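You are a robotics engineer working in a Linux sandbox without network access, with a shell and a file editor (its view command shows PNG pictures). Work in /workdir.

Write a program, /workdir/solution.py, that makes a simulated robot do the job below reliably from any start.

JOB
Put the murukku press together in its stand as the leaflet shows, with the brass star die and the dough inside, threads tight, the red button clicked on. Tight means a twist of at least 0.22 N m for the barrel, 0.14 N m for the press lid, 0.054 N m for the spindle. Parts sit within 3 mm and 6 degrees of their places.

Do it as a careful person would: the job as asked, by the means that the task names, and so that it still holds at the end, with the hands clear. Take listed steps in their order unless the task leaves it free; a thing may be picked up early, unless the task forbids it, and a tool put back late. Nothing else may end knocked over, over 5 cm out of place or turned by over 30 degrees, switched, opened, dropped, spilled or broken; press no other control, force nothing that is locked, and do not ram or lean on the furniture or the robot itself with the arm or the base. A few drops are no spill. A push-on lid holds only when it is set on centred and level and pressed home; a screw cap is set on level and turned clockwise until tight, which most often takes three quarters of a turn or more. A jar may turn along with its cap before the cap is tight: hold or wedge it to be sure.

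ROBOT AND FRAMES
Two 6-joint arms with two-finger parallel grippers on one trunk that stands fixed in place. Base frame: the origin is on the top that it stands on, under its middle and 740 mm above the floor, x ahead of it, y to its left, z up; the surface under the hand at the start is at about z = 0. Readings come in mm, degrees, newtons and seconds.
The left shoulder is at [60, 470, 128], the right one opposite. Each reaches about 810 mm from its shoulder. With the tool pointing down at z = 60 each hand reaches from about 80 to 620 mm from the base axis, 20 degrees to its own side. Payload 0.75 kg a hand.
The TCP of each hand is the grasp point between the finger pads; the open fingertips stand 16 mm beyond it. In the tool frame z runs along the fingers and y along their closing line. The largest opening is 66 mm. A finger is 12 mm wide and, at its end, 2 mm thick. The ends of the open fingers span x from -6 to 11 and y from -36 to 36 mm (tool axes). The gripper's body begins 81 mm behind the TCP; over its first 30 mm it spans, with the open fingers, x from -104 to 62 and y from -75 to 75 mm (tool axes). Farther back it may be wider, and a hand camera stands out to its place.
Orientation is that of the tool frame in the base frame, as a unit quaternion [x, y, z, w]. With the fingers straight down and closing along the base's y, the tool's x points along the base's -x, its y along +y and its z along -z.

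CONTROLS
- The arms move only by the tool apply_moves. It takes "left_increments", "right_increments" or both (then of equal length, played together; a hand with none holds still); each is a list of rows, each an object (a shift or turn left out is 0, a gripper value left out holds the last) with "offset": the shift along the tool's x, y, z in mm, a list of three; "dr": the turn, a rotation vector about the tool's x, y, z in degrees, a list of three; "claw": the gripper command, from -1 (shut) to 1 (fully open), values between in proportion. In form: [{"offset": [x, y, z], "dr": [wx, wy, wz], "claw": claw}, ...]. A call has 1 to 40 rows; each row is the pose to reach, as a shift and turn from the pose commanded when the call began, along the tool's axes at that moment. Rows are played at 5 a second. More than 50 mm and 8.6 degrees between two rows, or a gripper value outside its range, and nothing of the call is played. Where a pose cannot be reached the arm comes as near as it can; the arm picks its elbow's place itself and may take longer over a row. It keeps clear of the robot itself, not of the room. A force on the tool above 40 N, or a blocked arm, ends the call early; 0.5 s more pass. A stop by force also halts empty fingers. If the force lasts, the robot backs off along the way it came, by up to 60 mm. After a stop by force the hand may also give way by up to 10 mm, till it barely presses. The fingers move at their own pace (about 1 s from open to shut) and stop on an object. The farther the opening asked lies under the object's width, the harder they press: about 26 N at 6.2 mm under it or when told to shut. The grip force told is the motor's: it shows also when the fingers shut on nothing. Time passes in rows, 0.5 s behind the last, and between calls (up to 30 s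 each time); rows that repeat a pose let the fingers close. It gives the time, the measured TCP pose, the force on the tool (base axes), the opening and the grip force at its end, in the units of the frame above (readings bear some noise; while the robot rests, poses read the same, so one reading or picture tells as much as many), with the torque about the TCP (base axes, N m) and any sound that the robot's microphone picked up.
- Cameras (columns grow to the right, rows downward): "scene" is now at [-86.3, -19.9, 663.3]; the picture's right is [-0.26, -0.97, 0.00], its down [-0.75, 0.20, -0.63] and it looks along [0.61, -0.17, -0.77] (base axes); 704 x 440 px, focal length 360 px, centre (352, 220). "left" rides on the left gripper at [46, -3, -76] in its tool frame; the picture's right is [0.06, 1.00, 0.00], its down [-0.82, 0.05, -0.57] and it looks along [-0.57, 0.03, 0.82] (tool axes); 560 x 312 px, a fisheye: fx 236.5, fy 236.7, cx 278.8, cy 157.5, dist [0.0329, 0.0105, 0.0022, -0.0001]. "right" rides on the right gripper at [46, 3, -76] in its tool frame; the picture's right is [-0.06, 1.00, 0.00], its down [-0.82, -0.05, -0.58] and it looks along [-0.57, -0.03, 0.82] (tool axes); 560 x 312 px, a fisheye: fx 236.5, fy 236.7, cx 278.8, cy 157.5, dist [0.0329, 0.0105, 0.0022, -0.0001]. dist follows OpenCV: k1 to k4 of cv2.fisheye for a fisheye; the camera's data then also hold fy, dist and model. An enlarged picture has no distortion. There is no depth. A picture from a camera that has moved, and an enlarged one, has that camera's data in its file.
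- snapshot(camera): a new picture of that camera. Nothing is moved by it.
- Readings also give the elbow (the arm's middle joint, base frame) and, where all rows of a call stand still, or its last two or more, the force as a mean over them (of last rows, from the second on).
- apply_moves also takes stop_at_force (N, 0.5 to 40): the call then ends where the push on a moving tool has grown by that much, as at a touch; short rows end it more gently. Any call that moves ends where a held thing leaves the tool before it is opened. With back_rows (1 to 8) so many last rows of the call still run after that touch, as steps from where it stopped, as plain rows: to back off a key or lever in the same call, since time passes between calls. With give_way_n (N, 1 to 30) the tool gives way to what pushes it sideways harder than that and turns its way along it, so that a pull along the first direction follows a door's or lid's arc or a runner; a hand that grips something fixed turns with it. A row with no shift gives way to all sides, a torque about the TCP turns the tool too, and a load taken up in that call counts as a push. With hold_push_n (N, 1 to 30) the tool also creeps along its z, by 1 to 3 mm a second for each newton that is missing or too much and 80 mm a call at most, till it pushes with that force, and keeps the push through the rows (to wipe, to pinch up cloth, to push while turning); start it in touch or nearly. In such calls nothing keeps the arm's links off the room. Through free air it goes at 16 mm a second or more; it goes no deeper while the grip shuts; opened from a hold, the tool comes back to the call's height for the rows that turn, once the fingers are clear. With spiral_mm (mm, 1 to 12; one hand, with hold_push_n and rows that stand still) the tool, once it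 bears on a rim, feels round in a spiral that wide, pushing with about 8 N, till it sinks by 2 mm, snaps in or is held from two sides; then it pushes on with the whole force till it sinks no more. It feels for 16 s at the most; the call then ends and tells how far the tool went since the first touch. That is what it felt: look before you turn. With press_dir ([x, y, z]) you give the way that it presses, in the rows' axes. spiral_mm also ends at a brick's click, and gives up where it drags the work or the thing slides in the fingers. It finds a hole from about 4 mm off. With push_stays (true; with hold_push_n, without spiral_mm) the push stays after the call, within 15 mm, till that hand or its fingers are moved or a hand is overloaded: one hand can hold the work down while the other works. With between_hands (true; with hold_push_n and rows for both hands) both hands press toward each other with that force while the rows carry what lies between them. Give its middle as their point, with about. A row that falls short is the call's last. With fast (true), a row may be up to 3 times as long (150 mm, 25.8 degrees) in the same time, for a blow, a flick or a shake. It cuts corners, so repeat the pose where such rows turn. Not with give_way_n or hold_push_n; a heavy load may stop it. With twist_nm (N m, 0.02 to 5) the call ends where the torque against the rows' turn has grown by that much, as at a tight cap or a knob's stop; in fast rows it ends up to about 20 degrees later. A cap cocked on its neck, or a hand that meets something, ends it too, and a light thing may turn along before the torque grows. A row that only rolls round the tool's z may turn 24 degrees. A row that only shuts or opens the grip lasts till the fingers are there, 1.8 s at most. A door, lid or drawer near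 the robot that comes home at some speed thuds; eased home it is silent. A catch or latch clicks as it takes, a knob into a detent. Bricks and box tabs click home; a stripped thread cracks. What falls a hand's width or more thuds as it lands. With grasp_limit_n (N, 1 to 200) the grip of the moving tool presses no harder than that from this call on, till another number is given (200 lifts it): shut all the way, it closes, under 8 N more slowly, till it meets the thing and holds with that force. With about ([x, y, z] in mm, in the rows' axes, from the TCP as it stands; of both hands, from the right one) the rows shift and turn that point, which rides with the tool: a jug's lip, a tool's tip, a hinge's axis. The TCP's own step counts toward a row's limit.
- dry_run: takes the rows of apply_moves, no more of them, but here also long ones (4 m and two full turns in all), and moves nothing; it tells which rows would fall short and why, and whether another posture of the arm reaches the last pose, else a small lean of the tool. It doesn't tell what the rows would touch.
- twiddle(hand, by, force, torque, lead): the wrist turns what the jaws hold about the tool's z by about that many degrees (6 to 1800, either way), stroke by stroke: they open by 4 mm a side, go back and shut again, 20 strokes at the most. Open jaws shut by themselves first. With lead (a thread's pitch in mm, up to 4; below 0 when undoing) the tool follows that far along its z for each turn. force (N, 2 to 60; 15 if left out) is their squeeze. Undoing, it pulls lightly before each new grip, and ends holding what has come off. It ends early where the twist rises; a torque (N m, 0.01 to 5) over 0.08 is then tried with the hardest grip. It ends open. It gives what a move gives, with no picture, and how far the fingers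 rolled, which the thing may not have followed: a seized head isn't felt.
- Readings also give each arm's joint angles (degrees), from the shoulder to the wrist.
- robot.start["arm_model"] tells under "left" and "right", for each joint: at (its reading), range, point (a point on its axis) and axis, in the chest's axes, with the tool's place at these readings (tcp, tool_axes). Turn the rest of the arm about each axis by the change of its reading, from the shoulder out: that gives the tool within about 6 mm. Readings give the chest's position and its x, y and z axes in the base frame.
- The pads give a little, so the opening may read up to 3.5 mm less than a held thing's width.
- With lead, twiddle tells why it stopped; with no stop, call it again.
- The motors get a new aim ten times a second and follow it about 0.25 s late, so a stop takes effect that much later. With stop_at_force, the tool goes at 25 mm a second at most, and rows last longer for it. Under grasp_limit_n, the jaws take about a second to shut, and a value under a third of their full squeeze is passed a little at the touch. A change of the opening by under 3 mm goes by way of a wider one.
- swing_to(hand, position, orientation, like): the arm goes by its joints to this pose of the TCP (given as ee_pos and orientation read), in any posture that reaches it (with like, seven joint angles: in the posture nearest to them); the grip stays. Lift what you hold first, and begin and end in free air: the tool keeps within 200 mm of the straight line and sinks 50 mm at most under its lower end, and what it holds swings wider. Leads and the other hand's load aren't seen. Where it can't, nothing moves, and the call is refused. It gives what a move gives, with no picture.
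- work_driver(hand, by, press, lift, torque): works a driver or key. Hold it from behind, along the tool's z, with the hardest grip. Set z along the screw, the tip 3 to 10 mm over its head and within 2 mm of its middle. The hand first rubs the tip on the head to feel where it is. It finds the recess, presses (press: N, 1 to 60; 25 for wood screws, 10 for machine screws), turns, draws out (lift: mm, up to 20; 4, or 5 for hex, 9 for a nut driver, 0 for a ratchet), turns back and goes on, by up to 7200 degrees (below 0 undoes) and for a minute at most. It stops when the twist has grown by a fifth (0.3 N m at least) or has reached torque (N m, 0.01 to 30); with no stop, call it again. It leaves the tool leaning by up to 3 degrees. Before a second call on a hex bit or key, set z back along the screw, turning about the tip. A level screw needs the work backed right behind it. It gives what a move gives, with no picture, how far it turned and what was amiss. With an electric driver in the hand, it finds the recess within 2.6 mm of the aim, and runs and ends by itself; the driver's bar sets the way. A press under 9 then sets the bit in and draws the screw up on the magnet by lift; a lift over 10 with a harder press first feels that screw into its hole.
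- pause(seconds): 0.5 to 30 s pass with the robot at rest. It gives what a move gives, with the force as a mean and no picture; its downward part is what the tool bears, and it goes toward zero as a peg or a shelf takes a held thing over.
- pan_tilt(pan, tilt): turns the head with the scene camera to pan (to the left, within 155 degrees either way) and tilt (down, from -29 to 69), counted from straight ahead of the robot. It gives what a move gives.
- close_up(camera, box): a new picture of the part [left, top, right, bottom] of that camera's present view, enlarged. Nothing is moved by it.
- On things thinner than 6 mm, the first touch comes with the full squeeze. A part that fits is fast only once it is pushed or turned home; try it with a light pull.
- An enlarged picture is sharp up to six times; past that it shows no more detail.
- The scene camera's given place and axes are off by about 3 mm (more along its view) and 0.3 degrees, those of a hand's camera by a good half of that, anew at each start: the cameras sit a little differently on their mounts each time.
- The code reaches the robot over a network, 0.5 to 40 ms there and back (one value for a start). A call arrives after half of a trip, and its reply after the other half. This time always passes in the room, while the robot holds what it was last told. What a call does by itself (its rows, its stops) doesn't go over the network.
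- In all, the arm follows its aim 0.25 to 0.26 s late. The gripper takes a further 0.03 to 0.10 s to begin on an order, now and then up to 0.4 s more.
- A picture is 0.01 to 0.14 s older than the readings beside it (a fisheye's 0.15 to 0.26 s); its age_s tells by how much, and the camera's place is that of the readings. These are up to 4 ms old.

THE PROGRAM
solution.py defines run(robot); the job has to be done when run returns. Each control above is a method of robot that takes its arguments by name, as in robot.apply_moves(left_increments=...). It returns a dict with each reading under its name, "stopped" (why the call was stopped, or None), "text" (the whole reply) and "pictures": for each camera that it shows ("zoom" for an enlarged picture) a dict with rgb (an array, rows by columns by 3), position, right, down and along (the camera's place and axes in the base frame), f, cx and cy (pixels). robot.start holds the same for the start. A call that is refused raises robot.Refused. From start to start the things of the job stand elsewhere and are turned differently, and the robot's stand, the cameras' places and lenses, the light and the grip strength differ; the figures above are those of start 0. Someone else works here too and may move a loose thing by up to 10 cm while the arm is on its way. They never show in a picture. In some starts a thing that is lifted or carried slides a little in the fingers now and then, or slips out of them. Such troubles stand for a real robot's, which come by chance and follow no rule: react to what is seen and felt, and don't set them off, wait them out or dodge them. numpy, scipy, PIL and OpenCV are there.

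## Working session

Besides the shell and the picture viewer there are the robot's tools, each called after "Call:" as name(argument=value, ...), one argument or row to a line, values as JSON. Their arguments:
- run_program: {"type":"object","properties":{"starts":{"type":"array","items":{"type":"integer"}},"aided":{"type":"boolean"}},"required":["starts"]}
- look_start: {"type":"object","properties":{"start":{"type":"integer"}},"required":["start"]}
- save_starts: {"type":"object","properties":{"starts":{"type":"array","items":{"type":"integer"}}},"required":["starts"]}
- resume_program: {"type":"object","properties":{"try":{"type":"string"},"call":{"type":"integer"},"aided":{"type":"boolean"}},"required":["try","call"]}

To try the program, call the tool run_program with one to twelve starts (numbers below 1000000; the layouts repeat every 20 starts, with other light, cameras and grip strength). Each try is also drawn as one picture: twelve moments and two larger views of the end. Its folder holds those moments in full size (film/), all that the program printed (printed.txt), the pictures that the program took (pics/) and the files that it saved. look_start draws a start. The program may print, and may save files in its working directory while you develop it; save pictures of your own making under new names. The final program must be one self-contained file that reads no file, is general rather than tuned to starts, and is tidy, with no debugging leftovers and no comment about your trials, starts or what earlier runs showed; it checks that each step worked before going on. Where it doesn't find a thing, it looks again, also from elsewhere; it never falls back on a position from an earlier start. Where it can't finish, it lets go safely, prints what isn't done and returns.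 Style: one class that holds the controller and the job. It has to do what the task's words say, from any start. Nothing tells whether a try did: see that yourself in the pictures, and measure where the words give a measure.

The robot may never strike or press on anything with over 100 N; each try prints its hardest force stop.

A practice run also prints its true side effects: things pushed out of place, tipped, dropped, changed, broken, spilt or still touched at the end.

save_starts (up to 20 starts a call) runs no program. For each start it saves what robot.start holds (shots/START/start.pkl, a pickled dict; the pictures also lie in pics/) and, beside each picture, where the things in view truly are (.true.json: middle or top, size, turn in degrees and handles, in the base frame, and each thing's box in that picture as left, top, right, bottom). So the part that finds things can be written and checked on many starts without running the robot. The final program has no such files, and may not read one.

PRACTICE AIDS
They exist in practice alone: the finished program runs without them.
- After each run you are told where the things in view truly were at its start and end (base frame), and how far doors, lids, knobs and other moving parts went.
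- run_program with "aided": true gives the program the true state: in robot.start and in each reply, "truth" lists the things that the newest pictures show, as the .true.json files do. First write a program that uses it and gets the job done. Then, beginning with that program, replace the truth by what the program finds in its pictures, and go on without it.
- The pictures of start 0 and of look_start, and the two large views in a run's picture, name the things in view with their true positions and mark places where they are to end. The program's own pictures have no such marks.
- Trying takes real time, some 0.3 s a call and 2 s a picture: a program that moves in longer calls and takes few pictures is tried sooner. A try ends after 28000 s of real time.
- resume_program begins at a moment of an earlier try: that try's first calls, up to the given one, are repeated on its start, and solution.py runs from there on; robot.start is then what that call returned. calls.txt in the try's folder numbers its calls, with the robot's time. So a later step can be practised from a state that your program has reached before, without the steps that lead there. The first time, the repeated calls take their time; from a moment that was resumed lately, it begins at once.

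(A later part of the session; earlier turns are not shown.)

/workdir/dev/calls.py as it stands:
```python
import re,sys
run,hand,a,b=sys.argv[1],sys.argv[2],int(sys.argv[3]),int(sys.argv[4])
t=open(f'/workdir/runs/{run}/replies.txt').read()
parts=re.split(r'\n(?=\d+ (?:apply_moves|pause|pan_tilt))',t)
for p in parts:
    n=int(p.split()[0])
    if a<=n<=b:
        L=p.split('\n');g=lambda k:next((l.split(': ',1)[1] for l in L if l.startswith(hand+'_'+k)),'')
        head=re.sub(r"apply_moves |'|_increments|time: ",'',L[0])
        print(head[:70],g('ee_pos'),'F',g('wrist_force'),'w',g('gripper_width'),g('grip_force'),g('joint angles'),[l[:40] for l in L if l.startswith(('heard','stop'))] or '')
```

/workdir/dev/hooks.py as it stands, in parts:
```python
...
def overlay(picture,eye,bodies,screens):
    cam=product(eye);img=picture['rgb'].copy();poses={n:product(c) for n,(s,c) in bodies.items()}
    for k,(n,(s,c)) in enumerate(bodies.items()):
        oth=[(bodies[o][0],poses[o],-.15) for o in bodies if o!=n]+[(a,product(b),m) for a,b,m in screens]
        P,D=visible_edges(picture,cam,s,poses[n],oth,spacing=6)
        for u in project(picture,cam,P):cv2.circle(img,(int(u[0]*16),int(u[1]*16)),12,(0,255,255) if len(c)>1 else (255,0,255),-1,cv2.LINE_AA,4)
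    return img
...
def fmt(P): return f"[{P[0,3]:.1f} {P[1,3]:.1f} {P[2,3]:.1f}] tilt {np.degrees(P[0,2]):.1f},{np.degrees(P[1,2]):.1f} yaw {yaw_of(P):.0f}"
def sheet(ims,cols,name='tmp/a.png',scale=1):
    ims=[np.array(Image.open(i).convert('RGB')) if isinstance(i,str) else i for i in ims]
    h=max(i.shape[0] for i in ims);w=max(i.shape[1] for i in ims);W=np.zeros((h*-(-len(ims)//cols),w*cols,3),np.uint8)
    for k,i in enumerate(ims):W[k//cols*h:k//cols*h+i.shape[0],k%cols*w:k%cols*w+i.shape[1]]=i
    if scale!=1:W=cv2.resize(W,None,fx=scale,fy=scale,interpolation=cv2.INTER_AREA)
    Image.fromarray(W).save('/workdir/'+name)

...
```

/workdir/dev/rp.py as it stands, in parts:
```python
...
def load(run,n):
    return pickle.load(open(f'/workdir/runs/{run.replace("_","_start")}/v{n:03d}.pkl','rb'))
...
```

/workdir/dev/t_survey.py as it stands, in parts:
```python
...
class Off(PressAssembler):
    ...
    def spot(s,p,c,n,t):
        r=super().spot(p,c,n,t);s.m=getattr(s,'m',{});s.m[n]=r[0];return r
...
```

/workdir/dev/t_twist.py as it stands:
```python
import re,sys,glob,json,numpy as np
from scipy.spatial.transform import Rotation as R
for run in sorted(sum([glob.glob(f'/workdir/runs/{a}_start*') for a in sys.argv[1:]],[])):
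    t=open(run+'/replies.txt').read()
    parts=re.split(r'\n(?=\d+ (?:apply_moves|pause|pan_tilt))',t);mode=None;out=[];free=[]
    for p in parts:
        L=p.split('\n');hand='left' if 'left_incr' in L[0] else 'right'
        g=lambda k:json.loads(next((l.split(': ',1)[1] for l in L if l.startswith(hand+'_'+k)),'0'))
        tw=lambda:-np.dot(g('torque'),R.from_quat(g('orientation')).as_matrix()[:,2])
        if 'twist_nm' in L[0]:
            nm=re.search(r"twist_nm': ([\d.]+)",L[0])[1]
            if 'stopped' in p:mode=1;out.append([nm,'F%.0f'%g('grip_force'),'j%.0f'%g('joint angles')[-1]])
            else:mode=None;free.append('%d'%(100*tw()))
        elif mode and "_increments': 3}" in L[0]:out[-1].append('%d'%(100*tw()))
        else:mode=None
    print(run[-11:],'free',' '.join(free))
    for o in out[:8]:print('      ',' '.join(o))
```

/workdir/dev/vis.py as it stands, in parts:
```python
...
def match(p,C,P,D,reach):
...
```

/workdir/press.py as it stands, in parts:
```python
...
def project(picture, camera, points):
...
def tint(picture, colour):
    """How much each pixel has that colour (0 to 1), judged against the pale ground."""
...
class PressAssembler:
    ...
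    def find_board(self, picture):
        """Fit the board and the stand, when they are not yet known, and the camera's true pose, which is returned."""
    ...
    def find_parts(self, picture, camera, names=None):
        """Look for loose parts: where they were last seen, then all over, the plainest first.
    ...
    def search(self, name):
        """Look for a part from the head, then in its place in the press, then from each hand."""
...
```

View /workdir/tmp/b.png

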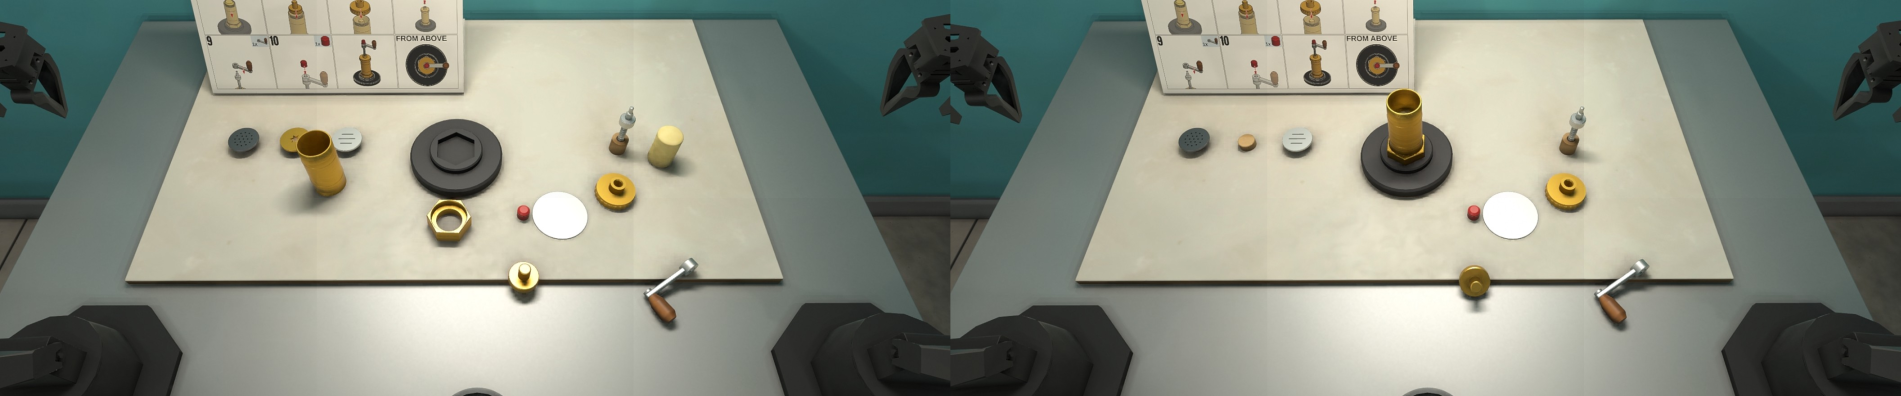

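View /workdir/tmp/a.png

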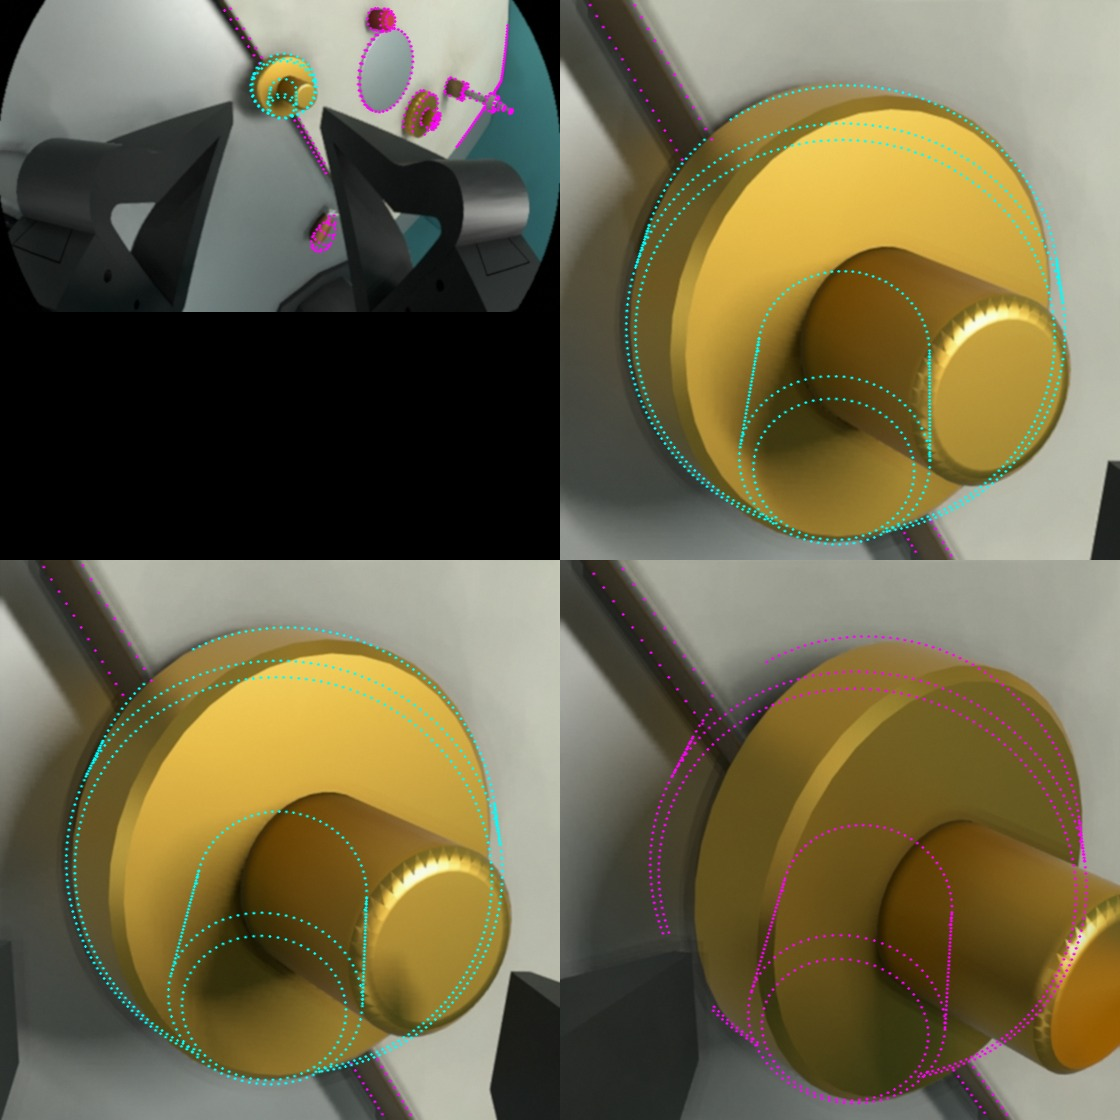

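```bash
cd /workdir && cat dev/sv.py; cat > tmp/t1.py <<'E'
import sys; sys.path.insert(0,'/workdir/dev')
from t_survey import *
ims=[]
for f in ['runs/024_start40/v001s.pkl','runs/024_start40/v057s.pkl']:
    p=pickle.load(open(f,'rb'));s=Off();cam=s.find_board(p);s.find_parts(p,cam)
    print({n:round(m,2) for n,m in s.m.items()})
    for n in ('piston','crank'):
        P=s.things.pop(n);u=project(p,cam,P[None,:3,3])[0].astype(int)
        sl=np.s_[u[1]-70:u[1]+90,u[0]-100:u[0]+60]
        o=overlay(p,[cam],{n:(SHAPES[n],[P,np.eye(4)])},[])
        ims+=[cv2.resize(a[sl],None,fx=2.4,fy=2.4,interpolation=cv2.INTER_CUBIC) for a in (p['rgb'],o,np.dstack([(tint(p,COLOURS[n])*255).astype(np.uint8)]*3))]
        print(n,fmt(P),s.spot(p,cam,n,(0,))[0])
        s.things[n]=P
sheet(ims,3)
E
python3 tmp/t1.py
```

```text
import sys,glob; sys.path.insert(0,'/workdir/dev')
from hooks import *
import json
def data(i):
    f=glob.glob(f'/workdir/runs/0[12][90]_start{i}/survey.pkl')[0];pic,wide,hands=pickle.load(open(f,'rb'))
    k=pic['f']/wide['f'];M=np.array([[k,0,pic['cx']-.5-k*(wide['cx']-.5)],[0,k,pic['cy']-.5-k*(wide['cy']-.5)]])
    ref=cv2.warpAffine(wide['rgb'],M,(2112,880));rgb=pic['rgb'].astype(np.float32)
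    for r in range(2):
        for c in range(3):
            s=np.s_[r*440:r*440+440,c*704:c*704+704];rgb[s]*=np.median((ref[s][::8,::8]+1.)/(rgb[s][::8,::8]+1.),axis=(0,1))
    pic['rgb']=np.clip(rgb,0,255).astype(np.uint8);return pic,wide,hands
IDS=[0,1,2,3,4,5,6,7,8,9,10,11,13,14,16,17,18,19]
def truth(i):
    TR={}
    for c in['left','right','scene']:TR.update({NAME.get(t['name'],t['name']):t for t in json.load(open(f'/workdir/shots/{i%20}/pics/000_{c}.true.json'))['things']})
    return TR
def crop(pic,xyz,r=110,z=2):
    u=project(pic,camera_pose(pic),np.array(xyz,float)).astype(int);im=np.pad(pic['rgb'],((r,r),(r,r),(0,0)))
    return cv2.resize(im[u[1]:u[1]+2*r,u[0]:u[0]+2*r],None,fx=z,fy=z,interpolation=cv2.INTER_CUBIC)
{'stand': np.float64(0.67), 'star die': np.float64(0.85), 'spindle': np.float64(0.55), 'cup': np.float64(0.69), 'barrel': np.float64(0.64), 'dough': np.float64(0.92), 'piston': np.float64(0.34), 'lid': np.float64(1.18), 'crank': np.float64(0.41), 'button': np.float64(1.26)}
piston [199.4 -65.8 11.2] tilt -28.4,4.3 yaw -101 0.35026936229136774
crank [209.7 -278.0 23.5] tilt -48.6,-30.3 yaw 122 0.14806289667337788
{'stand': np.float64(0.34), 'star die': 0.0, 'spindle': np.float64(0.52), 'cup': np.float64(0.38), 'barrel': np.float64(0.48), 'dough': 0.0, 'piston': np.float64(0.95), 'lid': np.float64(1.17), 'crank': np.float64(0.42), 'button': np.float64(1.26)}
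piston [185.1 -65.4 24.4] tilt 44.9,2.0 yaw 89 0.4803688062062108
crank [208.9 -277.9 22.7] tilt -48.5,-30.3 yaw 122 0.1269560661778968
```

View /workdir/tmp/a.png

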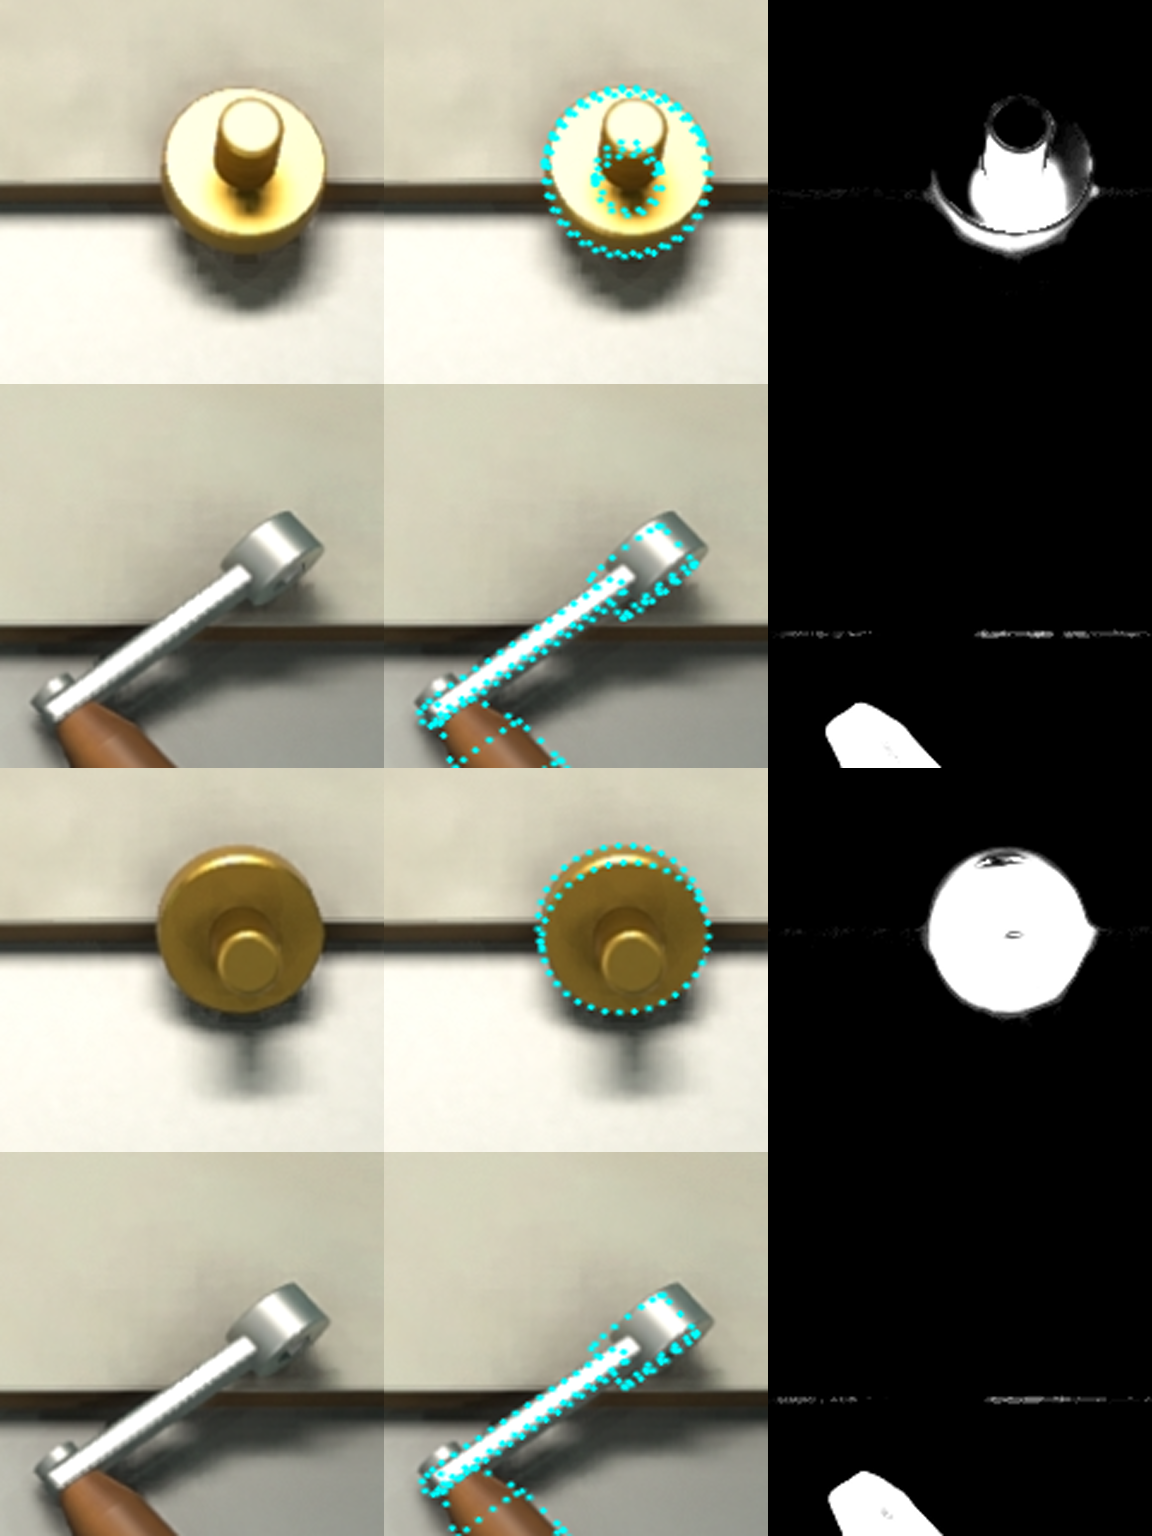

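```bash
cd /workdir && for s in 26 29 30 32 35 37 39 45 51; do echo "== $s"; grep -E "TROUBLE|INJECT|look_round|RELAY|TWIST|FLATS|END|^c[0-9]+ t[0-9]+ v[0-9]+ survey" runs/024_start$s/log.txt | cut -c1-330; done; sort -k4 -n tmp/mem.txt | tail -1
```

```text
== 26
c12 t16 v1 survey cpu 13 stand [391.6 28.9 12.0] tilt -0.0,0.0 yaw 30 T[395.0, 30.0] z[12.0, 40.0] y-90 t0 | cup [340. 295.  12.] | star die [420. 279.  24.] | barrel [224. 123.  11.] | dough [ 477. -131.    9.] | piston [196.  22.  11.] | lid [223. -50.  11.] | spindle [ 413. -222.   12.] | crank [ 258. -183.   12.] | button [ 
c106 t138 v20 look_round barrel [279.0 137.7 11.4] tilt 0.0,0.0 yaw -2 T[282.0, 142.0] z[12.0, 107.0] y-176 t0
c106 t138 v20 TROUBLE RuntimeError('the barrel is not where it was') ['fit:1628', 'put_in:1442', 'take:1339']
c421 t611 v80 TWIST [ 53.  27.  59.  12.  60. -31.] [ 64.  29.  56. -26.  63.  32.] T[395.0, 30.0] z[158.0, 252.0] y-120 t0
c525 t804 v98 FLATS 0.99 45.4 T[395.0, 30.0] z[143.0, 237.0] y-75 t0
c525 t804 v98 PLAN crank RELAY 1.22 right [67. 31. 80.  1. 59. -4.] pitch 10
c671 t1014 v130 END cpu 191
== 29
c12 t17 v1 survey cpu 9 stand [399.6 78.3 12.1] tilt -0.0,-0.0 yaw 30 T[395.0, 80.0] z[12.0, 40.0] y-90 t0 | cup [249. 166.  12.] | star die [430. 328.  24.] | barrel [309. 391.  12.] | dough [ 513. -250.   10.] | piston [365. -82.  12.] | lid [ 212. -196.   12.] | spindle [ 420. -173.   12.] | crank [491. -92.  12.] | button [2
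c78 t103 v18 TROUBLE RuntimeError('the star die has slipped') ['fit:1628', 'put_in:1442', 'take:1354', 'move:725', 'play:751']
c89 t111 v19 survey cpu 31 stand [399.6 78.3 12.1] tilt -0.0,-0.0 yaw 30 T[395.0, 80.0] z[12.0, 40.0] y-90 t0 | star die [429. 329.  24.] | barrel [309. 391.  12.] | dough [ 513. -250.   10.] | piston [365. -82.  12.] | lid [ 212. -196.   12.] | spindle [ 420. -173.   12.] | crank [491. -92.  12.] | button [244.   5.  12.]
c240 t332 v48 look_round dough [435.9 -242.1 9.7] tilt 0.0,0.0 yaw 0 T[432.0, -242.0] z[12.0, 72.0] y-153 t0
c240 t332 v48 TROUBLE RuntimeError('the dough is not where it was') ['fit:1628', 'put_in:1442', 'take:1339']
c316 t434 v64 TROUBLE RuntimeError('the left arm was stopped in row 1 (left hand): the held thing left the tool; the commanded pose is now the measured one') ['fit:1628', 'put_in:1442', 'take:1343', 'move:725', 'play:753']
c372 t505 v76 TROUBLE RuntimeError('the lid has slipped') ['fit:1628', 'put_in:1449', 'bring:1359', 'travel:1217', 'move:725', 'play:751']
c383 t518 v77 survey cpu 104 stand [399.6 78.3 12.1] tilt -0.0,-0.0 yaw 30 T[395.0, 80.0] z[12.0, 40.0] y-90 t0 | lid [ 295. -134.   14.] | spindle [ 420. -173.   12.] | crank [491. -92.  12.] | button [244.   5.  12.]
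c498 t699 v97 INJECTED DROP spindle 0.0, 1.0, 0.0], [0.0, 0.0, 1.0]]
c499 t703 v97 TROUBLE RuntimeError('the spindle has slipped') ['fit:1628', 'put_in:1449', 'bring:1359', 'travel:1217', 'move:725', 'play:751']
c510 t712 v98 survey cpu 142 stand [399.6 78.3 12.1] tilt -0.0,-0.0 yaw 30 T[395.0, 80.0] z[12.0, 40.0] y-90 t0 | spindle [ 419. -143.   12.] | crank [491. -92.  12.] | button [244.   5.  12.]
c549 t779 v107 TWIST [ 55.   8.  87. -20.  53.  37.] [ 41.   8.  87.  26.  54. -39.] T[397.0, 78.0] z[159.0, 253.0] y-96 t1
c633 t924 v122 FLATS 0.90 8.7 T[395.0, 80.0] z[143.0, 237.0] y-51 t0
c633 t924 v122 PLAN crank RELAY 1.55 right [ 76.  51.  45. -12.  68.  39.] pitch 20
c773 t1135 v150 END cpu 208
== 30
c12 t16 v1 survey cpu 9 stand [399.3 82.5 12.1] tilt -0.0,-0.0 yaw 31 T[395.0, 80.0] z[12.0, 40.0] y-90 t0 | cup [199. 164.  12.] | star die [426. 333.  24.] | barrel [333. 343.  12.] | dough [267. -20.  10.] | piston [ 247. -249.   12.] | lid [ 299. -158.   12.] | spindle [ 422. -168.   12.] | crank [ 469. -234.   12.] | button
c99 t130 v20 look_round barrel [369.3 381.7 11.7] tilt 0.0,0.0 yaw 4 T[366.0, 381.0] z[12.0, 107.0] y-61 t0
c99 t130 v20 TROUBLE RuntimeError('the barrel is not where it was') ['fit:1628', 'put_in:1442', 'take:1339']
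c226 t318 v42 INJECTED DROP dough .0, 1.0, 0.0], [0.0, 0.0, 1.0]]
c227 t320 v42 TROUBLE RuntimeError('the dough has slipped') ['fit:1628', 'put_in:1449', 'bring:1359', 'travel:1217', 'move:725', 'play:751']
c238 t334 v43 survey cpu 66 stand [399.3 82.5 12.1] tilt -0.0,-0.0 yaw 31 T[395.0, 80.0] z[12.0, 40.0] y-90 t0 | dough [290.  -0.  10.] | piston [ 246. -249.   12.] | lid [ 299. -158.   12.] | spindle [ 422. -168.   12.] | crank [ 469. -234.   12.] | button [ 205. -135.   12.]
c298 t418 v58 TROUBLE RuntimeError('the piston has slipped') ['fit:1628', 'put_in:1442', 'take:1354', 'move:725', 'play:751']
c309 t430 v59 survey cpu 85 stand [399.3 82.5 12.1] tilt -0.0,-0.0 yaw 31 T[395.0, 80.0] z[12.0, 40.0] y-90 t0 | piston [ 246. -249.   12.] | lid [ 299. -158.   12.] | spindle [ 422. -168.   12.] | crank [ 469. -234.   12.] | button [ 205. -135.   12.]
c477 t692 v92 TROUBLE RuntimeError('the spindle has slipped') ['fit:1628', 'put_in:1442', 'take:1354', 'move:725', 'play:751']
c489 t707 v93 survey cpu 139 stand [399.3 82.5 12.1] tilt -0.0,-0.0 yaw 31 T[395.0, 80.0] z[12.0, 40.0] y-90 t0 | spindle NONE | crank [ 469. -233.   12.] | button [ 205. -135.   12.]
c511 t779 v98 look_round spindle None T[415.0, -170.0] z[12.0, 106.0] y-82 t0
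c511 t779 v98 TROUBLE RuntimeError('the spindle is not where it was') ['fit:1628', 'put_in:1442', 'take:1339']
c522 t790 v99 survey cpu 173 stand [399.3 82.5 12.1] tilt -0.0,-0.0 yaw 31 T[395.0, 80.0] z[12.0, 40.0] y-90 t0 | spindle NONE | crank [ 469. -233.   12.] | button [ 205. -135.   12.]
c537 t840 v102 look_round spindle None T[415.0, -170.0] z[12.0, 106.0] y-82 t0
c537 t840 v102 TROUBLE RuntimeError('the spindle is not where it was') ['fit:1628', 'put_in:1442', 'take:1339']
c548 t855 v103 survey cpu 198 stand [399.3 82.5 12.1] tilt -0.0,-0.0 yaw 31 T[395.0, 80.0] z[12.0, 40.0] y-90 t0 | spindle NONE | crank [ 469. -233.   12.] | button [ 205. -135.   12.]
c620 t1031 v120 TWIST [ 59.   7.  92. -38.  50.  55.] [ 42.   6.  94.  26.  45. -38.] T[396.0, 79.0] z[159.0, 253.0] y-87 t1
c703 t1182 v135 FLATS 0.90 14.0 T[395.0, 80.0] z[143.0, 237.0] y-47 t0
c703 t1182 v135 PLAN crank RELAY 1.26 right [ 73.  36.  71.   3.  64. -18.] pitch 10
c812 t1362 v158 INJECTED DROP button .0, 1.0, 0.0], [0.0, 0.0, 1.0]]
c813 t1365 v158 TROUBLE RuntimeError('the button has slipped') ['fit:1628', 'put_in:1449', 'bring:1359', 'travel:1217', 'move:725', 'play:751']
c824 t1378 v159 survey cpu 301 stand [399.3 82.5 12.1] tilt -0.0,-0.0 yaw 31 T[395.0, 80.0] z[12.0, 40.0] y-90 t0 | button [ 224. -110.   12.]
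c876 t1448 v169 END cpu 310
== 32
c12 t16 v1 survey cpu 10 stand [397.1 82.7 12.1] tilt -0.0,0.0 yaw 30 T[395.0, 80.0] z[12.0, 40.0] y-90 t0 | cup [260.  57.  12.] | star die [425. 333.  24.] | barrel [295. 316.  12.] | dough [351. -97.  10.] | piston [ 225. -211.   12.] | lid [ 486. -117.   12.] | spindle [ 419. -168.   12.] | crank [ 196. -147.   12.] | button
c418 t608 v82 TWIST [ 56.   2.  98. -28.  39.  47.] [ 38.   5.  95.  40.  46. -50.] T[395.0, 80.0] z[158.0, 253.0] y-101 t0
c492 t747 v95 FLATS 0.92 3.3 T[395.0, 80.0] z[143.0, 237.0] y-57 t0
c492 t747 v95 PLAN crank RELAY 1.21 right [70. 42. 60. -0. 68.  0.] pitch 10
c620 t970 v121 END cpu 179
== 35
c12 t16 v1 survey cpu 8 stand [395.9 81.9 12.0] tilt -0.0,-0.0 yaw 30 T[395.0, 80.0] z[12.0, 40.0] y-90 t0 | cup [213. 227.  12.] | star die [425. 332.  24.] | barrel [219. 376.  11.] | dough [235.  25.   9.] | piston [ 430. -327.   11.] | lid [519. -69.  11.] | spindle [ 417. -169.   12.] | crank [ 262. -264.   12.] | button [ 
c121 t153 v24 INJECTED DROP barrel 0.0, 1.0, 0.0], [0.0, 0.0, 1.0]]
c122 t159 v24 TROUBLE RuntimeError('the barrel has slipped') ['fit:1628', 'put_in:1449', 'bring:1359', 'travel:1217', 'move:725', 'play:751']
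c133 t170 v25 survey cpu 41 stand [395.9 81.9 12.0] tilt -0.0,-0.0 yaw 30 T[395.0, 80.0] z[12.0, 40.0] y-90 t0 | barrel [231. 354.  11.] | dough [235.  25.   9.] | piston [ 430. -327.   11.] | lid [519. -69.  11.] | spindle [ 417. -169.   12.] | crank [ 262. -264.   12.] | button [ 494. -179.   12.]
c355 t473 v67 INJECTED DROP lid 0.0, 1.0, 0.0], [0.0, 0.0, 1.0]]
c356 t476 v67 TROUBLE RuntimeError('the lid has slipped') ['fit:1628', 'put_in:1449', 'bring:1359', 'travel:1217', 'move:725', 'play:751']
c368 t490 v68 survey cpu 96 stand [395.9 81.9 12.0] tilt -0.0,-0.0 yaw 30 T[395.0, 80.0] z[12.0, 40.0] y-90 t0 | lid [504. -45.  11.] | spindle [ 417. -169.   12.] | crank [ 262. -264.   12.] | button [ 494. -179.   12.]
c509 t702 v95 TWIST [ 57.   4.  96. -32.  41.  42.] [ 39.   5.  94.  37.  45. -56.] T[395.0, 80.0] z[158.0, 253.0] y-105 t0
c600 t862 v110 FLATS 0.90 59.6 T[395.0, 80.0] z[143.0, 237.0] y-60 t0
c600 t862 v110 PLAN crank RELAY 1.20 right [ 67.  37.  68.   2.  65. -14.] pitch 10
c734 t1071 v138 END cpu 193
== 37
c12 t10 v1 survey cpu 15 stand [396.5 75.8 12.1] tilt -0.0,-0.0 yaw 30  | cup [203. -63.  12.] | star die [426. 326.  24.] | barrel [260. 146.  12.] | dough [ 353. -102.   10.] | piston [ 265. -139.   12.] | lid [ 502. -102.   12.] | spindle [ 417. -175.   12.] | crank [ 421. -332.   12.] | button [ 308. -300.   12.]
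c426 t625 v81 TWIST [ 59.   5.  96. -36.  41.  42.] [ 42.   6.  94.  31.  45. -54.] T[395.0, 80.0] z[158.0, 253.0] y-98 t0
c500 t774 v94 FLATS 0.89 6.7 T[395.0, 80.0] z[143.0, 237.0] y-53 t0
c500 t774 v94 PLAN crank RELAY 1.21 right [ 68.  40.  64.   2.  67. -12.] pitch 10
c641 t1000 v123 END cpu 183
== 39
c12 t14 v1 survey cpu 13 stand [394.0 79.3 12.0] tilt -0.0,0.0 yaw 30 T[395.0, 80.0] z[12.0, 40.0] y-90 t0 | cup [260.  55.  12.] | star die [423. 329.  24.] | barrel [197. 227.  11.] | dough [ 350. -138.    9.] | piston [526. -13.  11.] | lid [ 494. -121.   11.] | spindle [ 415. -172.   12.] | crank [ 350. -290.   12.] | button
c469 t652 v92 TWIST [ 57.   4.  96. -34.  41.  48.] [ 40.   5.  96.  38.  43. -52.] T[395.0, 80.0] z[158.0, 252.0] y-100 t0
c568 t820 v107 FLATS 0.94 5.1 T[395.0, 80.0] z[143.0, 237.0] y-55 t0
c568 t820 v107 PLAN crank RELAY 1.21 right [69. 41. 62.  0. 67. -1.] pitch 10
c710 t1027 v137 END cpu 191
== 45
c12 t16 v1 survey cpu 13 stand [398.8 83.3 12.1] tilt -0.0,-0.0 yaw 30 T[395.0, 80.0] z[12.0, 40.0] y-90 t0 | cup [208.  16.  12.] | star die [427. 333.  24.] | barrel [323. 404.  12.] | dough [ 228. -139.   10.] | piston [ 480. -347.   12.] | lid [530.  15.  12.] | spindle [ 421. -168.   12.] | crank [ 509. -161.   12.] | butto
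c40 t62 v9 TROUBLE RuntimeError('the cup has slipped') ['fit:1628', 'put_in:1449', 'bring:1359', 'travel:1217', 'move:725', 'play:751']
c51 t73 v10 survey cpu 27 stand [398.8 83.3 12.1] tilt -0.0,-0.0 yaw 30 T[395.0, 80.0] z[12.0, 40.0] y-90 t0 | cup [206.  18.  12.] | star die [427. 333.  24.] | barrel [323. 404.  12.] | dough [ 228. -139.   10.] | piston [ 480. -347.   12.] | lid [530.  15.  12.] | spindle [ 421. -167.   12.] | crank [ 509. -161.   12.] | butt
c446 t660 v91 TWIST [ 60.   5.  96. -39.  41.  52.] [ 42.   5.  95.  31.  41. -47.] T[396.0, 80.0] z[159.0, 253.0] y-100 t0
c524 t803 v105 FLATS 0.91 4.2 T[395.0, 80.0] z[143.0, 237.0] y-56 t0
c524 t803 v105 PLAN crank RELAY 1.29 right [ 73.  46.  52.   6.  74. -38.] pitch 10
c672 t1015 v136 END cpu 191
== 51
c12 t15 v1 survey cpu 8 stand [395.1 80.7 12.1] tilt -0.0,0.0 yaw 30 T[395.0, 80.0] z[12.0, 40.0] y-90 t0 | cup [199. 291.  12.] | star die [422. 331.  24.] | barrel [89.0 241.9 25.6] tilt 57.1,-4.2 yaw 84 | dough [251.  93.  10.] | piston [ 484. -332.   12.] | lid [299. -90.  14.] | spindle [ 418. -170.   12.] | crank [ 283. -3
c402 t614 v77 TWIST [ 58.   3.  98. -35.  38.  47.] [ 40.   5.  95.  36.  43. -52.] T[395.0, 80.0] z[158.0, 253.0] y-102 t0
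c499 t765 v94 FLATS 0.93 59.3 T[395.0, 80.0] z[143.0, 237.0] y-61 t0
c499 t765 v94 PLAN crank RELAY 1.29 right [ 72.  36.  70.   7.  66. -40.] pitch 10
c643 t987 v123 END cpu 174
01:51:06 Mem: 3987 2748 993 13 487 1238
```

```bash
cd /workdir && python3 dev/t_twist.py 024 | cut -c1-220
```

```text
024_start26 free 10 10 9 12 7 11 9 9 14 15
       0.12 F33 j-80 -1 8 7 11 32 28 37 41
       0.1 F33 j-82 7 22 26 37
       0.05 F33 j-100 7 17 28
024_start29 free 14 10 13 10 9 8 9 11 8 11
       0.12 F29 j-74 -6 12 7 29 32 28 55
       0.1 F30 j-55 -5 12 18 29 28 28 29 30 29 35
       0.05 F30 j-94 10 6 29
024_start30 free 8 12 7 9 10 9 11 12 11 10
       0.12 F32 j-78 -22 12 9 7 11 18 18 12 35 43
       0.1 F33 j-54 6 8 9 30 30 26 30 29 33 32 33 34
       0.05 F33 j-95 8 17 20 16 30
024_start32 free 10 13 10 11 9 12 6 10 6 7
       0.12 F29 j-74 6 12 12 19 26 40 45
       0.1 F27 j-63 7 8 9 26 31 31 36
       0.05 F30 j-78 8 22 17 20 28
024_start35 free 10 12 14 10 10 10 7 8 10 11
       0.12 F33 j-90 9 16 16 20 30 16 29 30 43
       0.1 F33 j-76 5 8 36
       0.05 F33 j-111 9 20 17 15 18 18 19 20 22 26
024_start37 free 14 12 9 11 14 11 9 12 10 10
       0.12 F24 j-74 9 8 21 13 22 30 34 22 21 23 24 21 31 34 40 38 44
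       0.1 F24 j-69 0 9 27 28 31 31 44
       0.05 F23 j-101 0 19 16 24
024_start39 free 9 9 12 9 10 8 5 12 11 6
       0.12 F32 j-71 10 16 9 26 33 14 23 36 51
       0.1 F33 j-87 7 10 19 30 31 33 28 31 32 32 32 52
       0.05 F34 j-83 7 12 13 17 17 16 14 16 21 16 15 17 15 21 18 36
024_start40 free 11 18 11
       0.12 F26 j-71 0 24 31 30 32 40 42
024_start45 free 7 15 11 14 8 12 17 17 13 13
       0.12 F32 j-71 9 13 16 26 35 35 40 44
       0.1 F33 j-47 -1 23 25 30 26 30 30 34
       0.05 F33 j-83 3 19 18 19 25
024_start51 free 11 12 15 17 13 14 13 12 9 13
       0.12 F33 j-71 9 14 14 35 35 34 43
       0.1 F33 j-105 0 17 25 29 29 29 27 30 30 31 34
       0.05 F33 j-85 6 14 21 30
```

```bash
cd /workdir && grep -E "^v(9[0-9]|10[0-9]|11[0-2]) " runs/024_start30/looks.txt | cut -c1-200; echo; grep -E "^v(6[0-9]) " runs/024_start29/looks.txt | cut -c1-200; python3 dev/calls.py 024_start29 left 310 320 | cut -c1-220
```

```text
v90 c468 l spindle dH [0.1 0.  0.2] 0.1d spindle:0.97/602 rest 0.99 [421.2 -167.8 12.6] tilt -0.0,-0.0 yaw 24 T[415.0, -170.0] z[12.0, 106.0] y-90 t0 calm1:0.3
v91 c471 l spindle dH [ 0.1 -0.   0.2] 0.0d spindle:0.97/602 rest 0.98 [421.2 -167.8 12.6] tilt -0.0,-0.0 yaw 24 T[415.0, -170.0] z[12.0, 106.0] y-90 t0 calm1:0.2
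v92 c475 l spindle dH [-0.1 -0.1 -0.1] 0.0d spindle:0.97/550 rest 0.98 [421.2 -167.8 12.6] tilt -0.0,-0.0 yaw 24 T[415.0, -170.0] z[12.0, 106.0] y-90 t0 calm2:1.1
v94 c495 l spindle dH [0. 0. 0.] 0.0d spindle:0.19/463 rest 0.82  T[415.0, -170.0] z[12.0, 106.0] y-82 t0 calm2:5.0
v95 c498 l None dH [ 0.1  0.4 -0.2] 0.2d  rest 0.84   calm1:0.2
v96 c501 l None dH [-1.2  1.5 -0.1] 0.3d  rest 0.84   calm1:0.2
v97 c505 l None dH [ 0.8 -0.3  0.4] 0.2d  rest 0.82   calm2:0.8
v98 c510 r spindle dH [0. 0. 0.] 0.0d spindle:0.10/615 rest 0.89  T[415.0, -170.0] z[12.0, 106.0] y-82 t0 calm1:0.1
v100 c528 l spindle dH [0. 0. 0.] 0.0d spindle:0.18/460 rest 0.82  T[415.0, -170.0] z[12.0, 106.0] y-82 t0 calm2:5.0
v101 c531 l None dH [ 0.3  0.4 -0.1] 0.1d  rest 0.85   calm1:0.1
v102 c536 r spindle dH [0. 0. 0.] 0.0d spindle:0.19/715 rest 0.92  T[415.0, -170.0] z[12.0, 106.0] y-82 t0 calm1:0.2
v104 c554 l spindle dH [0. 0. 0.] 0.0d spindle:0.15/471 rest 0.83  T[415.0, -170.0] z[12.0, 106.0] y-82 t0 calm2:3.4
v105 c557 l None dH [ 0.4  0.4 -0.1] 0.1d  rest 0.84   calm1:0.1
v106 c560 l None dH [-1.2  1.4  0.1] 0.4d  rest 0.84   calm1:0.2
v107 c563 l None dH [ 0.8 -0.3  0.3] 0.1d  rest 0.85   calm1:0.1
v108 c567 r None dH [ 0.5 -1.   0.7] 0.3d  rest 0.84   calm1:0.1
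v109 c570 r None dH [-0.6 -1.6  0.7] 0.5d  rest 0.91   calm1:0.2
v110 c573 r None dH [ 0.2 -1.2  1. ] 0.2d  rest 0.88   calm1:0.2
v111 c581 l spindle dH [-1.6 -1.   1.2] 0.2d spindle:0.89/685 rest 0.95 [421.8 -168.5 12.4] tilt -0.3,0.2 yaw -1 T[415.0, -170.0] z[12.0, 106.0] y-82 t0 calm3:1.4
v112 c585 l spindle dH [-0.2 -0.7  0.3] 0.1d spindle:0.91/541 rest 0.99 [421.8 -168.5 12.4] tilt -0.3,0.2 yaw -1 T[415.0, -170.0] z[12.0, 106.0] y-82 t0 calm2:1.0

v60 c296 r dough dH [-0.1 -0.1  0.5] 0.1d dough:0.87/55 rest 0.95 [400.8 79.4 44.6] tilt -3.1,-2.7 yaw -50 T[394.0, 78.0] z[46.0, 106.0] y160 t0 calm1:0.4
v61 c303 l piston dH [-2.1 -0.6  2. ] 0.3d piston:0.97/906 rest 0.90 [363.2 -82.9 12.4] tilt -0.3,0.2 yaw 0 T[359.0, -80.0] z[12.0, 44.0] y5 t0 calm2:1.1
v62 c307 l piston dH [-0.7 -0.   0.6] 0.2d piston:0.98/708 rest 0.97 [363.2 -82.9 12.4] tilt -0.3,0.2 yaw 0 T[359.0, -80.0] z[12.0, 44.0] y5 t0 calm2:2.2
v63 c312 l piston dH [ 0.6  0.2 -3.5] 0.7d piston:0.66/618 rest 0.97 [363.2 -82.9 12.4] tilt -0.3,0.2 yaw 0 T[362.0, -85.0] z[12.0, 44.0] y0 t0 calm3:1.4
v64 c315 l piston dH [ 0.5 -0.3 -0.4] 0.3d piston:0.64/613 rest 0.96 [363.2 -82.9 12.4] tilt -0.3,0.2 yaw 0 T[362.0, -85.0] z[12.0, 44.0] y0 t0 calm1:0.5
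v65 c322 l piston dH [-1.6 -0.1  3.1] 0.4d piston:0.95/866 rest 0.89 [366.3 -87.5 12.6] tilt -0.3,0.3 yaw 0 T[362.0, -85.0] z[12.0, 44.0] y0 t0 calm1:0.1
v66 c327 l piston dH [-0.7 -0.1  0.7] 0.2d piston:0.99/740 rest 0.96 [366.3 -87.5 12.6] tilt -0.3,0.3 yaw 0 T[362.0, -85.0] z[12.0, 44.0] y0 t0 calm3:1.2
v67 c331 l piston dH [-0.6 -0.3  0.1] 0.2d piston:0.97/709 rest 0.95 [366.3 -87.5 12.6] tilt -0.3,0.3 yaw 0 T[362.0, -85.0] z[12.0, 44.0] y0 t0 calm2:1.0
v68 c337 l barrel dH [-0.2  1.3 -0.3] 0.3d barrel:0.93/422 piston:0.95/723 rest 0.87 held [399.2 81.1 167.9] tilt -0.4,1.2 yaw -0 T[394.0, 83.0] z[167.0, 200.0] y-2 t0 calm1:0.2
v69 c342 l barrel dH [-0.5 -0.2  0.3] 0.3d barrel:0.97/404 piston:0.99/569 rest 0.81 held [399.1 78.2 145.6] tilt 0.0,0.1 yaw -0 T[394.0, 80.0] z[145.0, 178.0] y-1 t1 calm1:0.1
310 pause {seconds: 0.5} 429.1 [361.3, -73.5, 37.5] F [-7.0, 11.1, 4.2] w 38.7 2.5 [61.7, 48.6, 0.0, 51.8, -2.3, 61.6, 14.3] 
311 pause {seconds: 0.5} 430.2 [361.4, -73.6, 37.5] F [-6.1, 10.2, 5.9] w 38.7 2.3 [61.7, 48.6, 0.0, 51.8, -2.3, 61.6, 14.3] 
313 {left: 2} 431.9 [359.9, -72.7, 37.3] F [5.6, -9.2, -0.3] w 38.1 0.4 [61.9, 48.3, 0.0, 52.6, -3.0, 61.2, 14.3] 
314 pause {seconds: 0.5} 432.9 [359.5, -72.4, 37.3] F [3.0, -5.4, -0.5] w 38.1 0.4 [61.9, 48.2, 0.0, 52.6, -3.0, 61.3, 14.3] 
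316 {left: 2} 434.3 [359.5, -72.2, 37.3] F [1.1, -1.3, 0.1] w 38.1 0.2 [61.9, 48.2, 0.0, 52.6, -3.0, 61.4, 14.3] ['stopped in row 1 (left hand): the held t']
317 {left: 1} 435.3 [359.8, -71.9, 37.6] F [1.3, -0.4, 0.0] w 52.8 0.1 [61.9, 48.2, 0.0, 52.6, -3.1, 61.4, 14.3] 
318 {left: 4} 436.6 [349.9, -60.9, 75.6] F [6.4, -13.4, -1.0] w 52.8 0.1 [62.3, 42.9, 0.0, 55.0, -3.1, 64.7, 14.5] 
319 {left: 4} 439.3 [346.0, -59.6, 94.9] F [4.2, -6.2, 1.1] w 38.0 0.0 [62.4, 40.1, 0.0, 56.8, -2.5, 64.0, 14.6] 
320 pause {seconds: 0.5} 440.3 [345.9, -59.6, 94.8] F [3.7, -5.9, 2.0] w 38.0 0.1 [62.4, 40.1, 0.0, 56.8, -2.5, 64.0, 14.6] 
```

```bash
cd /workdir && cat > tmp/mets.py <<'E'
import re,glob,sys,collections,numpy as np
D=collections.defaultdict(list)
for f in sorted(glob.glob('runs/02[34]*/looks.txt')):
    prev=None
    for l in open(f):
        m=re.match(r'v(\d+) c\d+ (.) (\w+(?: die)?) dH',l)
        if not m:continue
        n=m[3];k=re.search(n+r':([\d.]+)/(\d+)',l)
        if not k or 'held' in l:prev=None;continue
        T=re.search(r'T\[([-\d.]+), ([-\d.]+)\]',l)
        kind='press' if T and abs(float(T[1])-395)<52 and min(abs(float(T[2])-y) for y in(80,30,-20))<4 and min(abs(float(T[1])-x) for x in(395,345))<4 else ('first' if prev!=n else 'next')
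        D[n,kind].append((float(k[1]),f.split('/')[1][1:].replace('_start','_')+'v'+m[1]));prev=n
for k,v in sorted(D.items()):
    v.sort();print(k,len(v),'med',v[len(v)//2][0],' '.join(f'{a}:{b}' for a,b in v[:6]))
E
python3 tmp/mets.py
```

```text
('barrel', 'first') 19 med 0.95 0.14:24_30v20 0.3:24_26v20 0.93:23_33v21 0.93:24_37v19 0.94:23_23v21 0.94:24_40v23
('barrel', 'next') 75 med 0.99 0.94:23_34v24 0.95:24_30v21 0.96:23_34v20 0.96:24_26v21 0.96:24_35v26 0.97:23_33v22
('barrel', 'press') 209 med 0.98 0.82:24_40v34 0.83:23_27v32 0.83:23_36v28 0.83:24_29v38 0.84:23_31v30 0.86:24_32v30
('button', 'first') 16 med 0.99 0.98:23_28v153 0.98:23_33v128 0.98:23_36v111 0.98:24_26v120 0.98:24_30v155 0.99:23_21v119
('button', 'next') 63 med 1.0 0.98:23_28v154 0.98:23_28v159 0.98:24_30v160 0.99:23_28v155 0.99:23_28v156 0.99:23_28v157
('button', 'press') 16 med 0.99 0.98:23_34v130 0.98:23_36v117 0.98:24_26v130 0.98:24_32v121 0.99:23_21v139 0.99:23_23v119
('crank', 'first') 44 med 0.84 0.77:24_29v123 0.78:24_37v95 0.79:24_37v103 0.8:23_23v100 0.8:24_32v96 0.81:24_29v131
('crank', 'next') 118 med 0.84 0.73:24_37v104 0.76:24_30v147 0.76:24_35v119 0.76:24_37v96 0.79:24_29v124 0.8:24_29v128
('cup', 'first') 26 med 0.95 0.92:23_23v4 0.92:23_34v4 0.93:23_25v4 0.93:23_33v4 0.93:23_36v4 0.93:24_29v4
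('cup', 'next') 114 med 0.98 0.26:23_21v6 0.79:24_51v6 0.87:24_51v7 0.93:23_23v5 0.95:23_23v8 0.95:24_45v11
('cup', 'press') 19 med 0.95 0.93:23_33v11 0.94:23_23v12 0.94:23_25v12 0.94:23_34v12 0.94:24_35v12 0.94:24_37v12
('dough', 'first') 19 med 0.99 0.0:24_29v48 0.94:23_25v41 0.95:23_23v37 0.95:24_45v48 0.96:23_33v38 0.97:23_36v36
('dough', 'next') 78 med 0.92 0.79:23_23v40 0.82:23_23v39 0.84:24_39v44 0.85:24_26v41 0.86:23_23v41 0.86:24_26v42
('dough', 'press') 20 med 0.94 0.87:24_29v60 0.88:24_39v51 0.89:23_23v46 0.92:23_25v56 0.92:24_37v45 0.93:23_28v69
('lid', 'first') 18 med 0.96 0.9:23_33v59 0.93:24_26v56 0.94:23_21v55 0.94:23_34v61 0.94:23_36v55 0.95:23_27v64
('lid', 'next') 64 med 0.98 0.91:24_29v78 0.93:23_33v60 0.93:23_33v62 0.94:23_33v61 0.94:23_33v63 0.94:24_26v58
('lid', 'press') 199 med 0.97 0.92:23_33v67 0.93:23_34v68 0.94:23_28v98 0.94:23_31v69 0.94:23_33v68 0.94:23_34v67
('piston', 'first') 19 med 0.96 0.56:24_40v54 0.95:23_23v47 0.95:23_36v48 0.95:24_32v47 0.95:24_37v46 0.96:23_28v70
('piston', 'next') 77 med 0.99 0.39:24_40v56 0.58:24_40v55 0.64:24_29v64 0.66:24_29v63 0.95:24_29v65 0.95:24_32v48
('piston', 'press') 18 med 0.96 0.94:23_23v57 0.94:24_39v63 0.95:23_31v58 0.95:24_26v55 0.95:24_32v57 0.96:23_21v54
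('spindle', 'first') 32 med 0.87 0.0:23_31v130 0.1:24_30v98 0.15:23_31v109 0.19:23_25v102 0.19:24_30v102 0.27:23_25v110
('spindle', 'next') 83 med 0.93 0.15:24_30v104 0.18:24_30v100 0.19:24_30v94 0.45:23_31v97 0.46:23_31v95 0.49:23_31v104
('spindle', 'press') 217 med 0.94 0.86:23_33v105 0.87:23_36v97 0.87:24_29v121 0.87:24_35v109 0.87:24_37v93 0.87:24_45v104
('star die', 'first') 19 med 1.0 0.99:24_32v14 0.99:24_39v13 0.99:24_45v23 1.0:23_21v16 1.0:23_23v13 1.0:23_25v13
('star die', 'next') 56 med 1.0 0.98:24_29v20 1.0:23_21v17 1.0:23_21v18 1.0:23_23v14 1.0:23_23v15 1.0:23_23v16
('star die', 'press') 19 med 0.99 0.96:24_35v20 0.98:23_23v20 0.98:23_25v20 0.98:23_34v18 0.98:24_26v19 0.99:23_21v21
```

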